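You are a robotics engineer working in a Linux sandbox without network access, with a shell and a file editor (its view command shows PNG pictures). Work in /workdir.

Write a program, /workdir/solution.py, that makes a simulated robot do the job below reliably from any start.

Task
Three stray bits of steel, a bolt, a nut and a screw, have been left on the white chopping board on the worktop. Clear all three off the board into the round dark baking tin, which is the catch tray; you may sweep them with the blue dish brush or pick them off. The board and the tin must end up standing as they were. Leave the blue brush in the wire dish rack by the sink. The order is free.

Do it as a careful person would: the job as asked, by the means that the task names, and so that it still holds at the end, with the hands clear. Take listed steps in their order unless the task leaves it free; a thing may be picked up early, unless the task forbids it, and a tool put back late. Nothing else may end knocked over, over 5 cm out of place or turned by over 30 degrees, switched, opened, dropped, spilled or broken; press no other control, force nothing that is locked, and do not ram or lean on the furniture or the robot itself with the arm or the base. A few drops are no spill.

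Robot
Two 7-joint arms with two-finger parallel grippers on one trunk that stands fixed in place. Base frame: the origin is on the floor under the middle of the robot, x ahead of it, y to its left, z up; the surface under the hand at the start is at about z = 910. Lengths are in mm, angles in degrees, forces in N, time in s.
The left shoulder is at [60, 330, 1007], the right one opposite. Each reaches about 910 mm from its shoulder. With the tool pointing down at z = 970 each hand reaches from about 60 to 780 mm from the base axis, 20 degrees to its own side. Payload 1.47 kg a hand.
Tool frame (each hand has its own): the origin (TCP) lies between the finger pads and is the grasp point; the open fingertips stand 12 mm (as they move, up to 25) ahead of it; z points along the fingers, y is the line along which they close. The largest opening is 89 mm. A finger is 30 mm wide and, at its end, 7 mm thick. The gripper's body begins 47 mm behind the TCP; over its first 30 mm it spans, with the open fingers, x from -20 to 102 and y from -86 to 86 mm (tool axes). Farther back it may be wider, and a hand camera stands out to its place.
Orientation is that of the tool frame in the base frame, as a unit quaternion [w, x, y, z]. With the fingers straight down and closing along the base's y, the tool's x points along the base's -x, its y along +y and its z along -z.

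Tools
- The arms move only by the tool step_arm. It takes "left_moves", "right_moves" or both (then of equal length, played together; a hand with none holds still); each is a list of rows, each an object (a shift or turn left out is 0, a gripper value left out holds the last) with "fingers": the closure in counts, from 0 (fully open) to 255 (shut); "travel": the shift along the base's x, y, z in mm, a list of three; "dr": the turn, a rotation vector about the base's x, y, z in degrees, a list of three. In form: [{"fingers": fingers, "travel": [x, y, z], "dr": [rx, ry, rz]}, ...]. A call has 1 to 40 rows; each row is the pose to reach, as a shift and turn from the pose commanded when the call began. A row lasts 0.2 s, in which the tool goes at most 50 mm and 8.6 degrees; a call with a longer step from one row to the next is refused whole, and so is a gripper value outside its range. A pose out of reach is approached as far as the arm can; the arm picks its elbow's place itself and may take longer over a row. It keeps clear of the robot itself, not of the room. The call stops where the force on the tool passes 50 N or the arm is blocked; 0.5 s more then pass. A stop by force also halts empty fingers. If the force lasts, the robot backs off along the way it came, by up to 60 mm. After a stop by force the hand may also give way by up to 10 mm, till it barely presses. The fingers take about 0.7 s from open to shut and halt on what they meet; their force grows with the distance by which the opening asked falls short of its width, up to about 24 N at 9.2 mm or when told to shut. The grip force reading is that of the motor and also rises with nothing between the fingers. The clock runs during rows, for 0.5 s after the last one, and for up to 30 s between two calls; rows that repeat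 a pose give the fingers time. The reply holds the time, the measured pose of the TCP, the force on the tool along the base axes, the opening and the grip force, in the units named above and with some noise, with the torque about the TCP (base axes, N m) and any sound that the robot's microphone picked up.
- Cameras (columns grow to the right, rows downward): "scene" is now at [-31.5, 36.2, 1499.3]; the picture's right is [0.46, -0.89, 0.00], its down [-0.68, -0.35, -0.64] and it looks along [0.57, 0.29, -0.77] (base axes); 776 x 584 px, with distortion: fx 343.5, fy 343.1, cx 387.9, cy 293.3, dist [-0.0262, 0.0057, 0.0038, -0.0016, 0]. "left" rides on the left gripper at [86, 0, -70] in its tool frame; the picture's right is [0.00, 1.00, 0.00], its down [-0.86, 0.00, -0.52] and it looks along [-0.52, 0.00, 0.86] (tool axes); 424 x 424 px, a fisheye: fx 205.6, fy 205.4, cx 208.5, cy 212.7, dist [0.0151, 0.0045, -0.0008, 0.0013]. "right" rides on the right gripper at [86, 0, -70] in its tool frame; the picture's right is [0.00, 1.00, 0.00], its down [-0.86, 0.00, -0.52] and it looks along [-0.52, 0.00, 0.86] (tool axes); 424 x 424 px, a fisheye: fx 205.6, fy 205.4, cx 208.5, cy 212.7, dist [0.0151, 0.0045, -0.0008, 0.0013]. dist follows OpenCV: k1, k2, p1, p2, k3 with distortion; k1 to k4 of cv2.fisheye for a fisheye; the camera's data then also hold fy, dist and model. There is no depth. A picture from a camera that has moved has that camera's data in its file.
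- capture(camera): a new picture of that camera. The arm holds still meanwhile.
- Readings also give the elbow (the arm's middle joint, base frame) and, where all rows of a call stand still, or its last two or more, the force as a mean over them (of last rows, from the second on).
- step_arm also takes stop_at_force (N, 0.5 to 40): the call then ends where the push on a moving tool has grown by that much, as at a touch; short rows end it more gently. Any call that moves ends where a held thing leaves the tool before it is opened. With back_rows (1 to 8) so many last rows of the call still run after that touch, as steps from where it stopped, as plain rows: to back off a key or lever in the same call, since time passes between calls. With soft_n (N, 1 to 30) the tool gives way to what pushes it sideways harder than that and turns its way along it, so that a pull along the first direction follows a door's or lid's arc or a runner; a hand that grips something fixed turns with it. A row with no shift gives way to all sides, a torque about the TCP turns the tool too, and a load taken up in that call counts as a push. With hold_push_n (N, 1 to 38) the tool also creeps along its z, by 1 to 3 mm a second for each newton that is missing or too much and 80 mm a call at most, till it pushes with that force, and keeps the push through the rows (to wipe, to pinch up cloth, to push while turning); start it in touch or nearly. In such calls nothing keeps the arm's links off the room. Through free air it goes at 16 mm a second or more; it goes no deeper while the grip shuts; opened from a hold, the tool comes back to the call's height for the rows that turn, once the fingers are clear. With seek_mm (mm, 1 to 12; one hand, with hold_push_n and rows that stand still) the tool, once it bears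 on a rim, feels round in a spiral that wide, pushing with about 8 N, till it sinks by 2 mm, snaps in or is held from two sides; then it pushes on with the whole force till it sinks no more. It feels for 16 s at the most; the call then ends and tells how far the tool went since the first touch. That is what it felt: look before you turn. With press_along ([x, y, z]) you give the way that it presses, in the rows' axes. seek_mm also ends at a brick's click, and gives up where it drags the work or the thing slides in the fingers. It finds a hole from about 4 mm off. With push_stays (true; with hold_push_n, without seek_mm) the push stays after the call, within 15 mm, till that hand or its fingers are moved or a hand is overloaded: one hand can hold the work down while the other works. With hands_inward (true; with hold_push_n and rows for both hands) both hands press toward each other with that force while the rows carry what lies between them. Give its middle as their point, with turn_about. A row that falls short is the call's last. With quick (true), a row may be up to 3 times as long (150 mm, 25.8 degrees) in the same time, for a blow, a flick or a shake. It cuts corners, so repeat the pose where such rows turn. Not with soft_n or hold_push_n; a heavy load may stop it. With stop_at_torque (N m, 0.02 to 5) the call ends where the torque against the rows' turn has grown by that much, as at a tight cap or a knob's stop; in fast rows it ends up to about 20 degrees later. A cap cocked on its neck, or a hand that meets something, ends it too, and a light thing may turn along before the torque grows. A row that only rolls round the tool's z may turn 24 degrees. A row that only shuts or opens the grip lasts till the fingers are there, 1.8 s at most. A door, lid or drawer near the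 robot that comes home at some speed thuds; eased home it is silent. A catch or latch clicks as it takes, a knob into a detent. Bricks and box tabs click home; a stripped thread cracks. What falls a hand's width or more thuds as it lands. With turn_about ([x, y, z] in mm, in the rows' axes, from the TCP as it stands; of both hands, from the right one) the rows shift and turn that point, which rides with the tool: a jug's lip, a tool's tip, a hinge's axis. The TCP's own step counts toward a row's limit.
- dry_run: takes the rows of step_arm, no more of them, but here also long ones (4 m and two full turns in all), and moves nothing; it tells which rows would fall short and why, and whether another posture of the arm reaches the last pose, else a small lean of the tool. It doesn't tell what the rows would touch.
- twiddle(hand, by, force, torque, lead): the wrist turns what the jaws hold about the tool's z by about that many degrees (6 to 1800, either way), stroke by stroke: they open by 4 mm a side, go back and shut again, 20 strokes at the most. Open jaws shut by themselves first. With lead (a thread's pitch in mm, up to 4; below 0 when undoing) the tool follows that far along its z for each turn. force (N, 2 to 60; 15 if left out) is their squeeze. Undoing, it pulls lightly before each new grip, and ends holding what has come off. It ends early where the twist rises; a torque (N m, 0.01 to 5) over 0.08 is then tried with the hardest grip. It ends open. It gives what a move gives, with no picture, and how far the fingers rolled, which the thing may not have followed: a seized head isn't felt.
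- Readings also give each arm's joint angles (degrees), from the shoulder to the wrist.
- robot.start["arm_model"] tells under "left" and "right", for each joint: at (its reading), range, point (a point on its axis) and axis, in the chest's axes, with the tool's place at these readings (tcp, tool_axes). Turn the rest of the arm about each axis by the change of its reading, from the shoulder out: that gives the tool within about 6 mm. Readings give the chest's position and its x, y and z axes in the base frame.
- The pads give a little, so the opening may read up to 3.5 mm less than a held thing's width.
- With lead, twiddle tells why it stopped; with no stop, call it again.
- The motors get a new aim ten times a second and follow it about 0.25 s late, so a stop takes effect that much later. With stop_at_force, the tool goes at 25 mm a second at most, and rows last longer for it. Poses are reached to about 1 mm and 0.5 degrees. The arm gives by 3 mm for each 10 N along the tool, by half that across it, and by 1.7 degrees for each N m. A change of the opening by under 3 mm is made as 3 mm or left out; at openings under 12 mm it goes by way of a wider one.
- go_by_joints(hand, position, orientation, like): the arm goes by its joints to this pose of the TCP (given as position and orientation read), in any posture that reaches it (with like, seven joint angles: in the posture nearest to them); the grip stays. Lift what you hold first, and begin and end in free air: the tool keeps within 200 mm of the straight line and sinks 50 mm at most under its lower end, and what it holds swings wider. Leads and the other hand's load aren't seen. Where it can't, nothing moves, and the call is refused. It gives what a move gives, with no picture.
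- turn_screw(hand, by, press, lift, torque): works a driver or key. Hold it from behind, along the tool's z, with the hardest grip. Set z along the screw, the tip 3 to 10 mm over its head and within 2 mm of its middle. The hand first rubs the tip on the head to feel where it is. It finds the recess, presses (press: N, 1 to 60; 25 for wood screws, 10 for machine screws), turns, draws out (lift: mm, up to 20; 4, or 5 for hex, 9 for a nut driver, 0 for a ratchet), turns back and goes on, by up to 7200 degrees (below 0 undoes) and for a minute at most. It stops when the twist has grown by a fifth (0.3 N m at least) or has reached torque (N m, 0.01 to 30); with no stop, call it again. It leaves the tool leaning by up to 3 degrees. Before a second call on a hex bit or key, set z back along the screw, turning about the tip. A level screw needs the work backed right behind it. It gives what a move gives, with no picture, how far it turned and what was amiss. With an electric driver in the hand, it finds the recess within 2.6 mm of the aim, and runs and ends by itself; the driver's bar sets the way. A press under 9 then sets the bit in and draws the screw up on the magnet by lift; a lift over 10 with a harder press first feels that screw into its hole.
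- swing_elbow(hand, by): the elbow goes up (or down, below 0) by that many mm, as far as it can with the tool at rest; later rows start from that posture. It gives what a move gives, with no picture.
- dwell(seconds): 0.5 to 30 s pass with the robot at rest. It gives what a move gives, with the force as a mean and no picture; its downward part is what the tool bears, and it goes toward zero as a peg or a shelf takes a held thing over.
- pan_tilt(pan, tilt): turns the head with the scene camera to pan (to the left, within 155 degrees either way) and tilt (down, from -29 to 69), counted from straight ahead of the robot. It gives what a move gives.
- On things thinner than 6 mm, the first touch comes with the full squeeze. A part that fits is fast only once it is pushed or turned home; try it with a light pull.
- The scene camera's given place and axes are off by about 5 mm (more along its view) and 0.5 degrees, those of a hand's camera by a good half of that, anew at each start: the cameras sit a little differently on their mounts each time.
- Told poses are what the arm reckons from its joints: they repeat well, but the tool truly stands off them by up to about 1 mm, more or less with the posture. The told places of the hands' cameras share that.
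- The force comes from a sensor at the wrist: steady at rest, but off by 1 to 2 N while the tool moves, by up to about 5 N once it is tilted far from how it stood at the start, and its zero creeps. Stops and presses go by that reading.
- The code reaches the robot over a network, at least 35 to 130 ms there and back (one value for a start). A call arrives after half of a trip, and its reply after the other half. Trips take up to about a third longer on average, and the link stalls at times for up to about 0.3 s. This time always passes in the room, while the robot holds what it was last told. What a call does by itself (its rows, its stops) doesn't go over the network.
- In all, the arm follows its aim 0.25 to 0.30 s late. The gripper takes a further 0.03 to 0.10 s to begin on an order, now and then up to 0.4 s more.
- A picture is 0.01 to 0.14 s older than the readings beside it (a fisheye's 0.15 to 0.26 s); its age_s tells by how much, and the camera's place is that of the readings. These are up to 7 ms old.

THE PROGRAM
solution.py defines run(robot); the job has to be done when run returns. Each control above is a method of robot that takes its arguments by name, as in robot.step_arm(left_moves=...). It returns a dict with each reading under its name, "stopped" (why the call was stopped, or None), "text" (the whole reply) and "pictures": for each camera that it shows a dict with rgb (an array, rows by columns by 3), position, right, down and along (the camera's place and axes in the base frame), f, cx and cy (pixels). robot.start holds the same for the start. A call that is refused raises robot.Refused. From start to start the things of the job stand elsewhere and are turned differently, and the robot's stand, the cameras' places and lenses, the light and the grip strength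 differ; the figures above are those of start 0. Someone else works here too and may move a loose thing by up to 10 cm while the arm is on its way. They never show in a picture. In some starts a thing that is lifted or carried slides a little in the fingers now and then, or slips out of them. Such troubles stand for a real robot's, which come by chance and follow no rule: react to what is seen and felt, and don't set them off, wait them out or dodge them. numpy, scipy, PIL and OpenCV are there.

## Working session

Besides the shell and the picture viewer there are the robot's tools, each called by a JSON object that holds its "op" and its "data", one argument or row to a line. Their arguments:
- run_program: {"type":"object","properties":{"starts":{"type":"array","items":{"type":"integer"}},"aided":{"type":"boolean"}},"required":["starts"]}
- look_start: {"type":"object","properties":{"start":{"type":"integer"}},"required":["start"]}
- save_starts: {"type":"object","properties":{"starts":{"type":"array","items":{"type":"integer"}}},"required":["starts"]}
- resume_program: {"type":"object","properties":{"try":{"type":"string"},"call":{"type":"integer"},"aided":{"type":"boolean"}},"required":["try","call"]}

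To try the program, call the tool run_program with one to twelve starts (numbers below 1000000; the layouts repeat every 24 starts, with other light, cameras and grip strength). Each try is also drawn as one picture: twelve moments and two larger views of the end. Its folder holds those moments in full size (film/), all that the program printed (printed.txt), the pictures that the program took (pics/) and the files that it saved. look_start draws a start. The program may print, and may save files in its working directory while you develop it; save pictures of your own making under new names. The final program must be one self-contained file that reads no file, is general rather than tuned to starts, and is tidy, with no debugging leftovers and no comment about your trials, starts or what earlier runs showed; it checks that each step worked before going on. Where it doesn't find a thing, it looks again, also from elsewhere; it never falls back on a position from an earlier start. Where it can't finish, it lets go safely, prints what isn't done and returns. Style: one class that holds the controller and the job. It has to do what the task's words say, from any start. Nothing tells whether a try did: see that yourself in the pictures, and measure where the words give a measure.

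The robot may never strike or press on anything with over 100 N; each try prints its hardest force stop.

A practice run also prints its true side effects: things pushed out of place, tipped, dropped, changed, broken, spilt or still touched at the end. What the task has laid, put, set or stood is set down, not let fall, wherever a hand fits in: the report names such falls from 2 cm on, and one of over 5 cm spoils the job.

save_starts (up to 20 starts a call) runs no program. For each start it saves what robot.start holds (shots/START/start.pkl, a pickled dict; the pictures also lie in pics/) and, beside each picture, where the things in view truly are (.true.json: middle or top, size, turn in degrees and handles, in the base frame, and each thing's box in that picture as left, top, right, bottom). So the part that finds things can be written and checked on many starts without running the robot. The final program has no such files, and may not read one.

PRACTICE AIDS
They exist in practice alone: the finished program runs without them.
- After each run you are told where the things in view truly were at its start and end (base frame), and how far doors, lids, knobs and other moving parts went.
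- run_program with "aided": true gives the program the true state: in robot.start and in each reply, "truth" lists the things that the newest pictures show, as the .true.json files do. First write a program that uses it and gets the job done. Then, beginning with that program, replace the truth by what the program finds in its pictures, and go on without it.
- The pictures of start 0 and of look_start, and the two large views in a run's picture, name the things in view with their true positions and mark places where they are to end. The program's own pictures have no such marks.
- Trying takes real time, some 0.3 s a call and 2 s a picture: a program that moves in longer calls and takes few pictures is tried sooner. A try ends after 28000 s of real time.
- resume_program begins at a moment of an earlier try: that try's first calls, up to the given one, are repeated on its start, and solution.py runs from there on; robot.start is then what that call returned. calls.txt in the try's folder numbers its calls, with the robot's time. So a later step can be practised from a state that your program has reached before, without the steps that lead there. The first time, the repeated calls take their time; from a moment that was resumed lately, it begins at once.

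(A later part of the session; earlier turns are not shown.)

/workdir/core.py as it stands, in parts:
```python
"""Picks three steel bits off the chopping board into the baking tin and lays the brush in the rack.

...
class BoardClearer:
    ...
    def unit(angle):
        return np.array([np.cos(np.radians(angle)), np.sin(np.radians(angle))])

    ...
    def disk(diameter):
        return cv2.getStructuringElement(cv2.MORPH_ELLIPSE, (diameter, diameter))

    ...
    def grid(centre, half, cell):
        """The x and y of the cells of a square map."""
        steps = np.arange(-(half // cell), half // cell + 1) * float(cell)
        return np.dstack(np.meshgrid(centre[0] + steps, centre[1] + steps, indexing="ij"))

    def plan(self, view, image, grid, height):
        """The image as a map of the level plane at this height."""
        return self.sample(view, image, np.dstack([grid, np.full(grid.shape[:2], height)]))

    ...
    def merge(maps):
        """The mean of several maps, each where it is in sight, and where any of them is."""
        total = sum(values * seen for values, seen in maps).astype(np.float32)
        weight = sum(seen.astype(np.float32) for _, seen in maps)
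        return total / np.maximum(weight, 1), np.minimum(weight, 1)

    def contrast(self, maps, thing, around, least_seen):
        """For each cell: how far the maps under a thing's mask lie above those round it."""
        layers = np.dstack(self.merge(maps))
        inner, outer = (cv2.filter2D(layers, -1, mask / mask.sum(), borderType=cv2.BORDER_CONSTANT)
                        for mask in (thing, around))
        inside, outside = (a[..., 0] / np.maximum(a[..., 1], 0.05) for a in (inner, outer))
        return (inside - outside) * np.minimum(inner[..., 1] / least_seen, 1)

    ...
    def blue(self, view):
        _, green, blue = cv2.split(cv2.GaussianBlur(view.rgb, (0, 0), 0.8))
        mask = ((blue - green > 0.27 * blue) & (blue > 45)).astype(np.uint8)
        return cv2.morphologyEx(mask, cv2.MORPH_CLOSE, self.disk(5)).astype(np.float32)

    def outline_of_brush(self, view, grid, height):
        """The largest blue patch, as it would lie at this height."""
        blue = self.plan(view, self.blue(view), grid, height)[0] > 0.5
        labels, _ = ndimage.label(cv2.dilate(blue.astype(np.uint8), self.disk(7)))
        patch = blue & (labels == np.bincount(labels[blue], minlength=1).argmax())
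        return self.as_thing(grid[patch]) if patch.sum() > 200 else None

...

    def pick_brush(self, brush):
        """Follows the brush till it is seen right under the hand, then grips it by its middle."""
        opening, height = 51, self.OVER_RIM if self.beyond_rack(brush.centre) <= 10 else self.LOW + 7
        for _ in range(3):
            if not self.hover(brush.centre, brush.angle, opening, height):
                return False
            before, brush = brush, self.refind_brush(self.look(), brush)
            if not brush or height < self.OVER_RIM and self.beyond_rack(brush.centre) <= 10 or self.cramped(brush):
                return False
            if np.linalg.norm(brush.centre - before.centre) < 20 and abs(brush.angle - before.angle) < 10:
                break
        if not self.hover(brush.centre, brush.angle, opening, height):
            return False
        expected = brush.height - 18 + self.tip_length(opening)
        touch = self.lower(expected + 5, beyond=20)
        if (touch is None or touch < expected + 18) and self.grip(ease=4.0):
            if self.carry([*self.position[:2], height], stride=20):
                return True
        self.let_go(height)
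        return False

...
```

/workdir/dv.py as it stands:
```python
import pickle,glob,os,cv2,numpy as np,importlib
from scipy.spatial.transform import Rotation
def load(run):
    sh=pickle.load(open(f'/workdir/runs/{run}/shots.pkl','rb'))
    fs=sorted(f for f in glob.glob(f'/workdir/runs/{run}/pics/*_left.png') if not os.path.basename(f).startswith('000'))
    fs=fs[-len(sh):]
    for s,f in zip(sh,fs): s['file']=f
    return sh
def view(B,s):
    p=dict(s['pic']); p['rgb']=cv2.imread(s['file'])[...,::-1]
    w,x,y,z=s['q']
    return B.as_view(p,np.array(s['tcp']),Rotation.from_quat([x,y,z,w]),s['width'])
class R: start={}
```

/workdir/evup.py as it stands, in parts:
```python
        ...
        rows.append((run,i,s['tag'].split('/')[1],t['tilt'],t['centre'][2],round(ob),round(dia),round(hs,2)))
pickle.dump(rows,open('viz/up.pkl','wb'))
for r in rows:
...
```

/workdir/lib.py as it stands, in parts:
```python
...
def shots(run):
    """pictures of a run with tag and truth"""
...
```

View /workdir/viz/a.png

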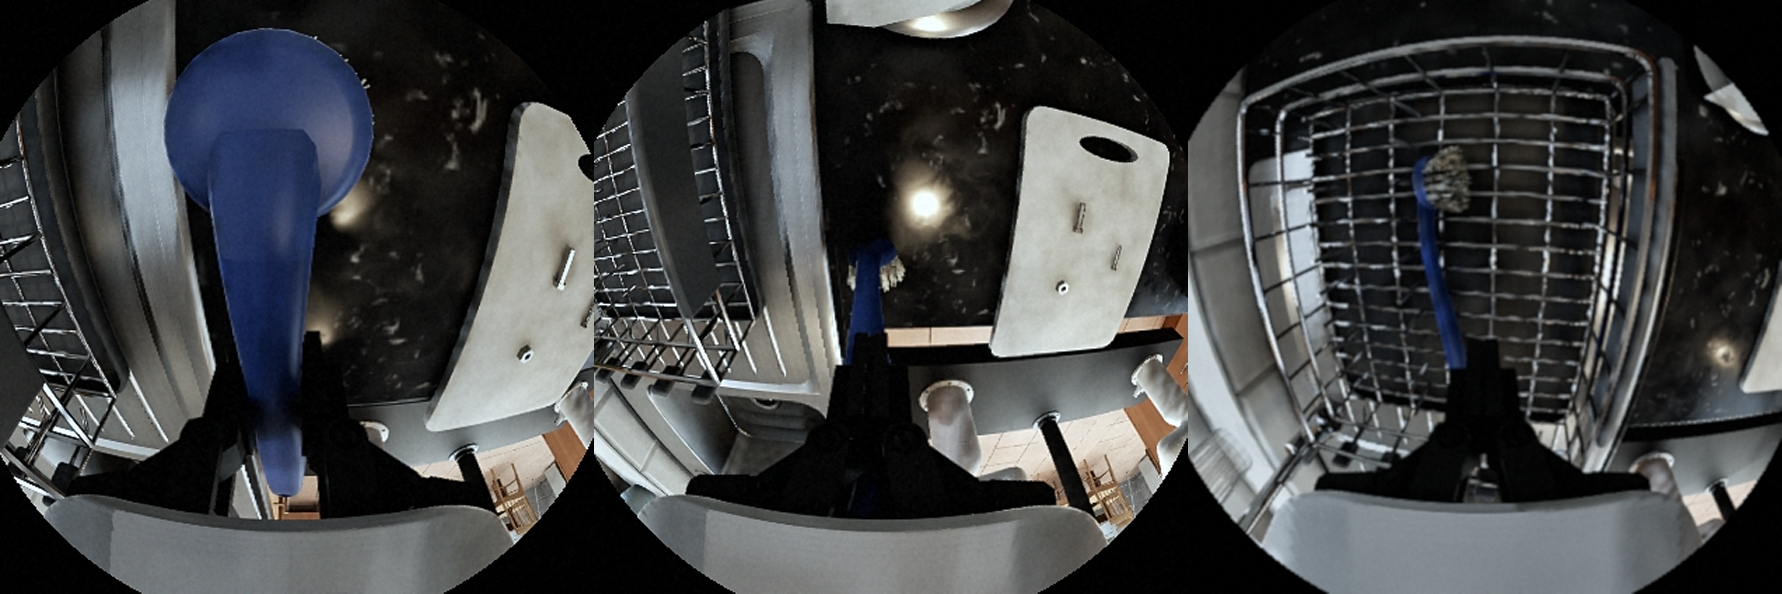

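```bash
cd /workdir; python - <<'E'
import pickle,numpy as np,cv2
from dv import *
import core
B=core.BoardClearer(R)
rows=pickle.load(open('viz/up.pkl','rb'))
pk=[r for r in rows if r[3]<=30 and r[2]=='pick_brush' and r[6]<27][::7][:4]
sv=[r for r in rows if r[3]<=30 and r[2]=='survey' and r[6]<33 and abs(r[5])<30]
sv=[sv[0],sv[-3],sv[-2],sv[-1]]
tp=[r for r in rows if r[3]>30 and (r[2]=='pick_brush' or r[4]>945)]
tp=[tp[0],tp[1],tp[2],tp[-1]]
out=[]
for grp in (pk,sv,tp):
    ims=[]
    for r in grp:
        s=load(r[0])[r[1]]; v=view(B,s); im=v.rgb[...,::-1].astype(np.uint8).copy()
        cs,_=cv2.findContours(B.blue(v).astype(np.uint8),cv2.RETR_LIST,cv2.CHAIN_APPROX_NONE); cv2.drawContours(im,cs,-1,(0,255,255),1)
        cv2.putText(im,str(r[:2]+r[3:4]+r[6:7]),(5,415),0,0.5,(0,255,0),1); ims.append(im)
    out.append(np.hstack(ims))
cv2.imwrite('viz/b.png',np.vstack(out))
E
```

```text
(no output)
```

View /workdir/viz/b.png

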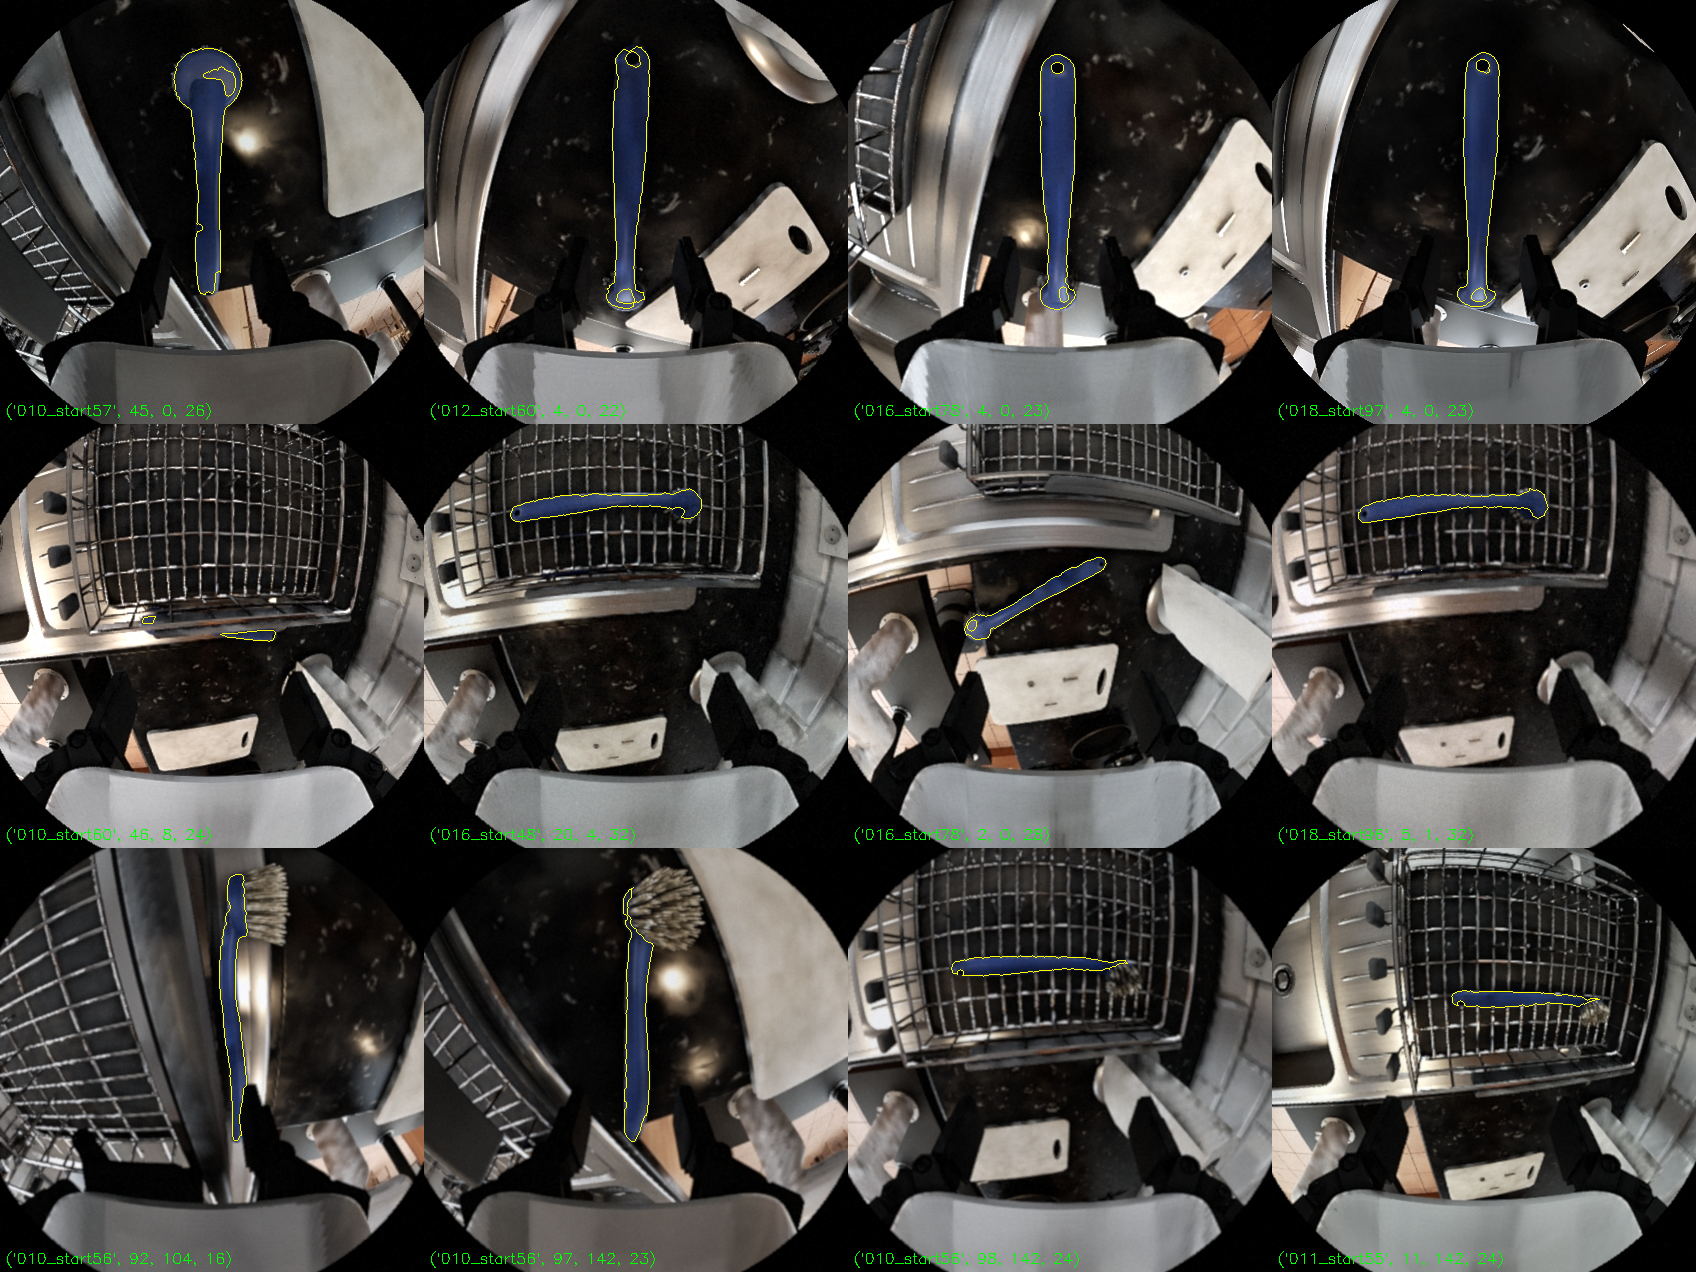

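```bash
cd /workdir; cat > evup.py <<'E'
import glob,sys,numpy as np,cv2,pickle
from dv import *
import core
B=core.BoardClearer(R)
rows=[]
for r in sorted(glob.glob('runs/0[12]*/shots.pkl')):
    run=r.split('/')[1]
    try: sh=load(run)
    except Exception as e: continue
    for i,s in enumerate(sh):
        t=s['truth'].get('dish brush')
        if not t or 'file' not in s or not any(k in s['tag'] for k in ('put_brush','pick_brush')) or t['centre'][2]>975: continue
        v=view(B,s); c=np.array(t['centre'][:2]); a=t['yaw']
        o=B.outline_of_brush(v,B.grid(c,260,2),t['centre'][2])
        if not o or abs(o.length-250)>50: continue
        head=c+100*B.unit(a)
        off=(v.eye[:2]-head)@B.unit(a+90); ob=np.degrees(np.arctan2(off,v.eye[2]-t['centre'][2]))
        rows.append((run,i,s['tag'].split('/')[1],t['tilt'],t['centre'][2],round(ob),round(o.width),round(o.length)))
pickle.dump(rows,open('viz/up.pkl','wb'))
for tag in ('pick_brush','survey'):
  for lo,hi in ((900,945),(945,980)):
   for tip in (0,1):
    u=np.array([r[5:] for r in rows if (r[3]>30)==tip and r[2]==tag and lo<r[4]<hi])
    if len(u): print(tag,lo,'tipped' if tip else 'up',len(u),np.percentile(u[:,1],[0,1,5,25,50,95,100]),'len',np.percentile(u[:,2],[0,5,50,100]))
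print([r for r in rows if r[3]<=30 and r[6]<33]); print([r for r in rows if r[3]>30 and r[6]>27])
E
python evup.py
```

```text
pick_brush 900 up 70 [36.   36.69 37.   38.   40.   43.55 44.  ] len [205.  211.9 226.5 265. ]
pick_brush 900 tipped 9 [18.  18.  18.  19.  19.  23.6 24. ] len [226.  228.8 235.  244. ]
pick_brush 945 up 1 [39. 39. 39. 39. 39. 39. 39.] len [235. 235. 235. 235.]
survey 900 up 261 [22. 23. 35. 38. 39. 43. 49.] len [203. 218. 240. 265.]
survey 900 tipped 51 [14.  15.5 18.  19.5 23.  24.5 26. ] len [202. 205. 219. 239.]
survey 945 up 58 [35.   35.57 36.   37.25 38.   41.   42.  ] len [225.   227.85 248.   261.  ]
survey 945 tipped 6 [24.   24.   24.   24.   24.   25.75 26.  ] len [209. 210. 228. 239.]
[('012_start56', 13, 'survey', 10, 928.0, 13, 24, 232), ('012_start56', 17, 'survey', 10, 928.0, 13, 23, 234), ('012_start56', 21, 'survey', 10, 928.0, 13, 22, 232), ('012_start56', 25, 'survey', 10, 928.0, 13, 24, 232), ('012_start56', 29, 'survey', 10, 928.0, 13, 23, 234), ('012_start56', 33, 'survey', 10, 928.0, 13, 22, 232)]
[]
```

```bash
cd /workdir; cat > evroll.py <<'E'
import glob,sys,numpy as np,cv2,pickle
from dv import *
import core
B=core.BoardClearer(R)
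ims=[]
for r in sorted(glob.glob('runs/01[68]*/shots.pkl'))+sorted(glob.glob('runs/020*/shots.pkl')):
    run=r.split('/')[1]; sh=load(run)
    T=sh[-1]['truth']; 
    if 'chopping board' not in T: continue
    roll=np.array(T['chopping board']['centre'][:2])+(250,196)
    views=[view(B,s) for s in sh[:4]]
    grid=B.grid((640,440),260,4)
    dark=np.zeros(grid.shape[:2]); n=np.zeros(grid.shape[:2])
    for v in views:
        for z in (950,1000,1050):
            val,seen=B.plan(v,cv2.GaussianBlur(v.rgb.min(axis=2),(0,0),1),grid,z)
            dark+=seen&(val<55); n+=seen
    occ=(dark==0)&(n>=5)
    im=np.dstack([occ*255,occ*255,np.clip(255-dark*60,0,255)*(n>=5)]).astype(np.uint8)
    im=cv2.resize(im,None,fx=2,fy=2,interpolation=cv2.INTER_NEAREST)
    c=((roll-grid[0,0])/2).astype(int); cv2.circle(im,(c[1],c[0]),34,(0,200,0),1)
    im=im[::-1,::-1].copy(); cv2.putText(im,run,(3,255),0,0.45,(0,255,0),1); ims.append(im)
while len(ims)%6: ims.append(ims[0]*0)
cv2.imwrite('viz/b.png',np.vstack([np.hstack(ims[i:i+6]) for i in range(0,len(ims),6)]))
E
python evroll.py
```

```text
(no output)
```

View /workdir/viz/b.png

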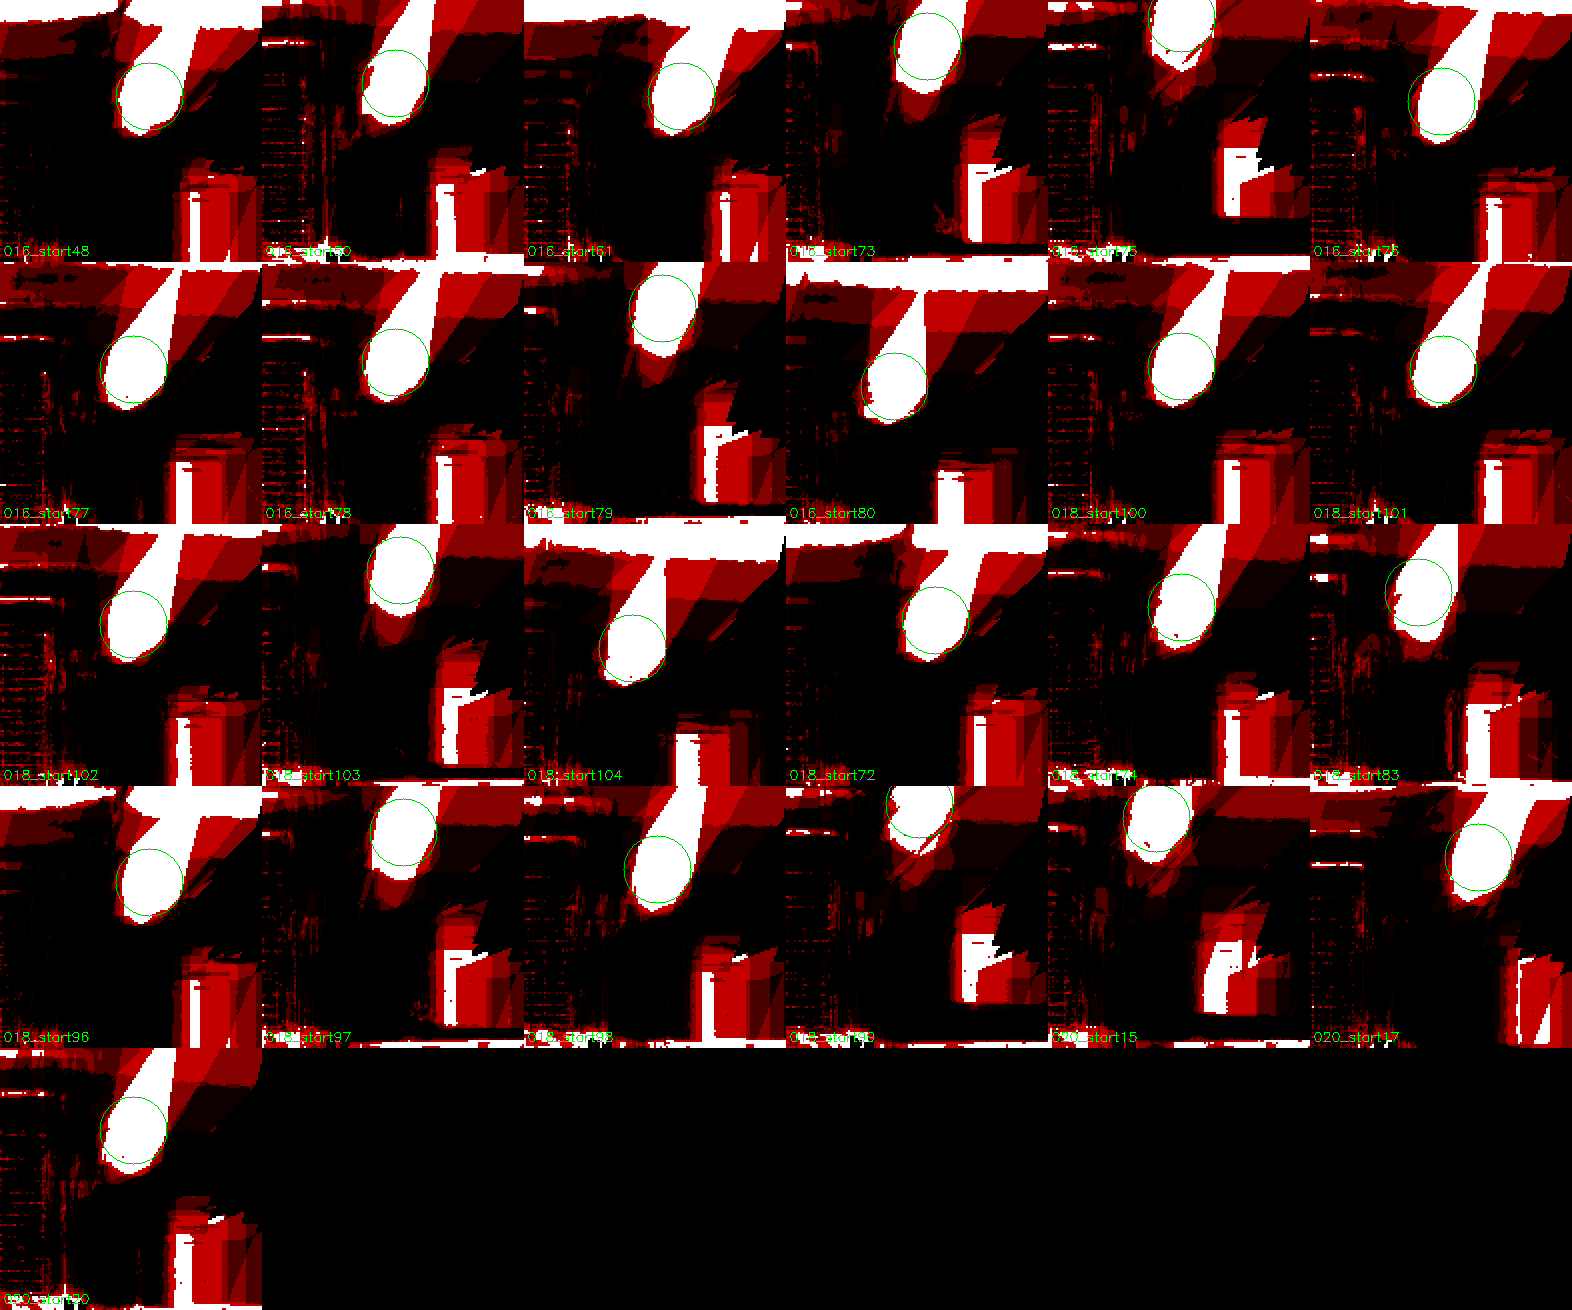

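```bash
cd /workdir; cat > evroll.py <<'E'
import glob,sys,numpy as np,cv2,pickle,time
from dv import *
import core
B=core.BoardClearer(R)
def white(view): return np.clip((view.rgb.min(axis=2) - 50) / 50, 0, 1)
def find_roll(self, views, P):
    grid, radius = self.grid((760, 440), 260, 4), np.linalg.norm(self.grid((0, 0), 104, 4), axis=2)
    maps = [self.plan(view, white(view), grid, self.WORKTOP + h) for view in views for h in (40, 90, 140)]
    if P: m,s=self.merge(maps); maps=[(m**P,s)]
    score=self.contrast(maps, 1.0*(radius < 64), 1.0*((radius > 72) & (radius < 104)), 0.8)
    c=grid[np.unravel_index(score.argmax(), score.shape)]
    second=score[np.linalg.norm(grid-c,axis=2)>120].max()
    return c,score.max(),second
res={0:[],2:[],4:[]}
for r in sorted(glob.glob('runs/01[1-8]*/shots.pkl'))+sorted(glob.glob('runs/020*/shots.pkl')):
    run=r.split('/')[1]; sh=load(run)
    T=sh[-1]['truth']; 
    if 'chopping board' not in T or len(sh)<4 or not all('put_brush' in s['tag'] for s in sh[:4]): continue
    roll=np.array(T['chopping board']['centre'][:2])+(250,196)
    views=[view(B,s) for s in sh[:4]]
    for P in res:
        c,a,b=find_roll(B,views,P); res[P].append([*(c-roll),a,b])
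np.set_printoptions(precision=2,suppress=True)
for P in res: print(P,len(res[P]));print(np.percentile(res[P],[0,10,50,90,100],axis=0))
E
python evroll.py
```

```text
0 36
[[-200.   -137.      0.38    0.15]
 [ -34.     -6.      0.43    0.16]
 [ -22.      2.      0.51    0.39]
 [ -13.5     7.5     0.53    0.43]
 [ 125.    196.      0.54    0.48]]
2 36
[[-31.   -10.     0.52   0.18]
 [-30.    -4.     0.56   0.21]
 [-14.5    0.     0.6    0.41]
 [ -7.     6.     0.63   0.54]
 [182.   214.     0.64   0.56]]
4 36
[[-27.   -12.     0.59   0.24]
 [-22.    -8.     0.62   0.26]
 [ -2.5   -2.     0.65   0.42]
 [ 67.5  104.     0.69   0.6 ]
 [182.   220.     0.7    0.63]]
```

```bash
cd /workdir; cat > evroll.py <<'E'
import glob,sys,numpy as np,cv2,pickle,time
from dv import *
import core
B=core.BoardClearer(R)
def white(view): return np.clip((view.rgb.min(axis=2) - 50) / 50, 0, 1)
def find_tall(self, views, thr, k):
    grid = self.grid((760, 440), 260, 4)
    maps = [self.plan(view, np.float32(view.rgb.min(axis=2) > 55), grid, self.WORKTOP + h) for view in views for h in (40, 90, 140, 190)]
    share = cv2.GaussianBlur(self.merge(maps)[0],(0,0),2)
    return grid[cv2.morphologyEx(np.uint8(share > thr), cv2.MORPH_OPEN, self.disk(k)) > 0]
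res={(t,k):[] for t in (0.9,0.94,0.97) for k in (13,17,21)}
for r in sorted(glob.glob('runs/01[1-8]*/shots.pkl'))+sorted(glob.glob('runs/020*/shots.pkl')):
    run=r.split('/')[1]; sh=load(run)
    T=sh[-1]['truth']; 
    if 'chopping board' not in T or len(sh)<4 or not all('put_brush' in s['tag'] for s in sh[:4]): continue
    roll=np.array(T['chopping board']['centre'][:2])+(250,196)
    views=[view(B,s) for s in sh[:4]]
    for P in res:
        p=find_tall(B,views,*P)-roll
        # distance from probe points 100 mm off the roll's surface to the found points
        res[P].append([np.linalg.norm(p-168*B.unit(a),axis=1).min(initial=999) for a in (120,150,180,210)]+[p[:,0].min(initial=999)])
np.set_printoptions(precision=0,suppress=True)
for P in res: print(P,len(res[P]),*np.percentile(res[P],[0,50,100],axis=0))
E
python evroll.py
```

```text
(0.9, 13) 36 [ 92.  78.  69.  77. -99.] [101.  89.  87.  99. -81.] [110.  96. 101. 112. -67.]
(0.9, 17) 36 [ 93.  78.  69.  77. -99.] [102.  89.  87.  99. -81.] [110.  99. 101. 112. -67.]
(0.9, 21) 36 [ 93.  78.  69.  83. -99.] [103.  91.  88.  99. -80.] [115. 107. 105. 112. -63.]
(0.94, 13) 36 [ 96.  81.  73.  82. -95.] [105.  92.  91. 102. -77.] [114. 102. 104. 115. -64.]
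(0.94, 17) 36 [ 97.  81.  78.  82. -91.] [105.  94.  91. 102. -77.] [115. 104. 105. 115. -63.]
(0.94, 21) 36 [ 97.  83.  81.  86. -87.] [108. 100.  99. 105. -69.] [120. 113. 110. 116. -58.]
(0.97, 13) 36 [101.  88.  81.  85. -87.] [109.  99. 100. 109. -69.] [119. 120. 110. 119. -58.]
(0.97, 17) 36 [102.  88.  82.  85. -87.] [111. 102. 101. 110. -67.] [123. 119. 114. 119. -54.]
(0.97, 21) 36 [105.  93.  89.  92. -79.] [116. 111. 109. 113. -60.] [138. 135. 130. 124. -39.]
```

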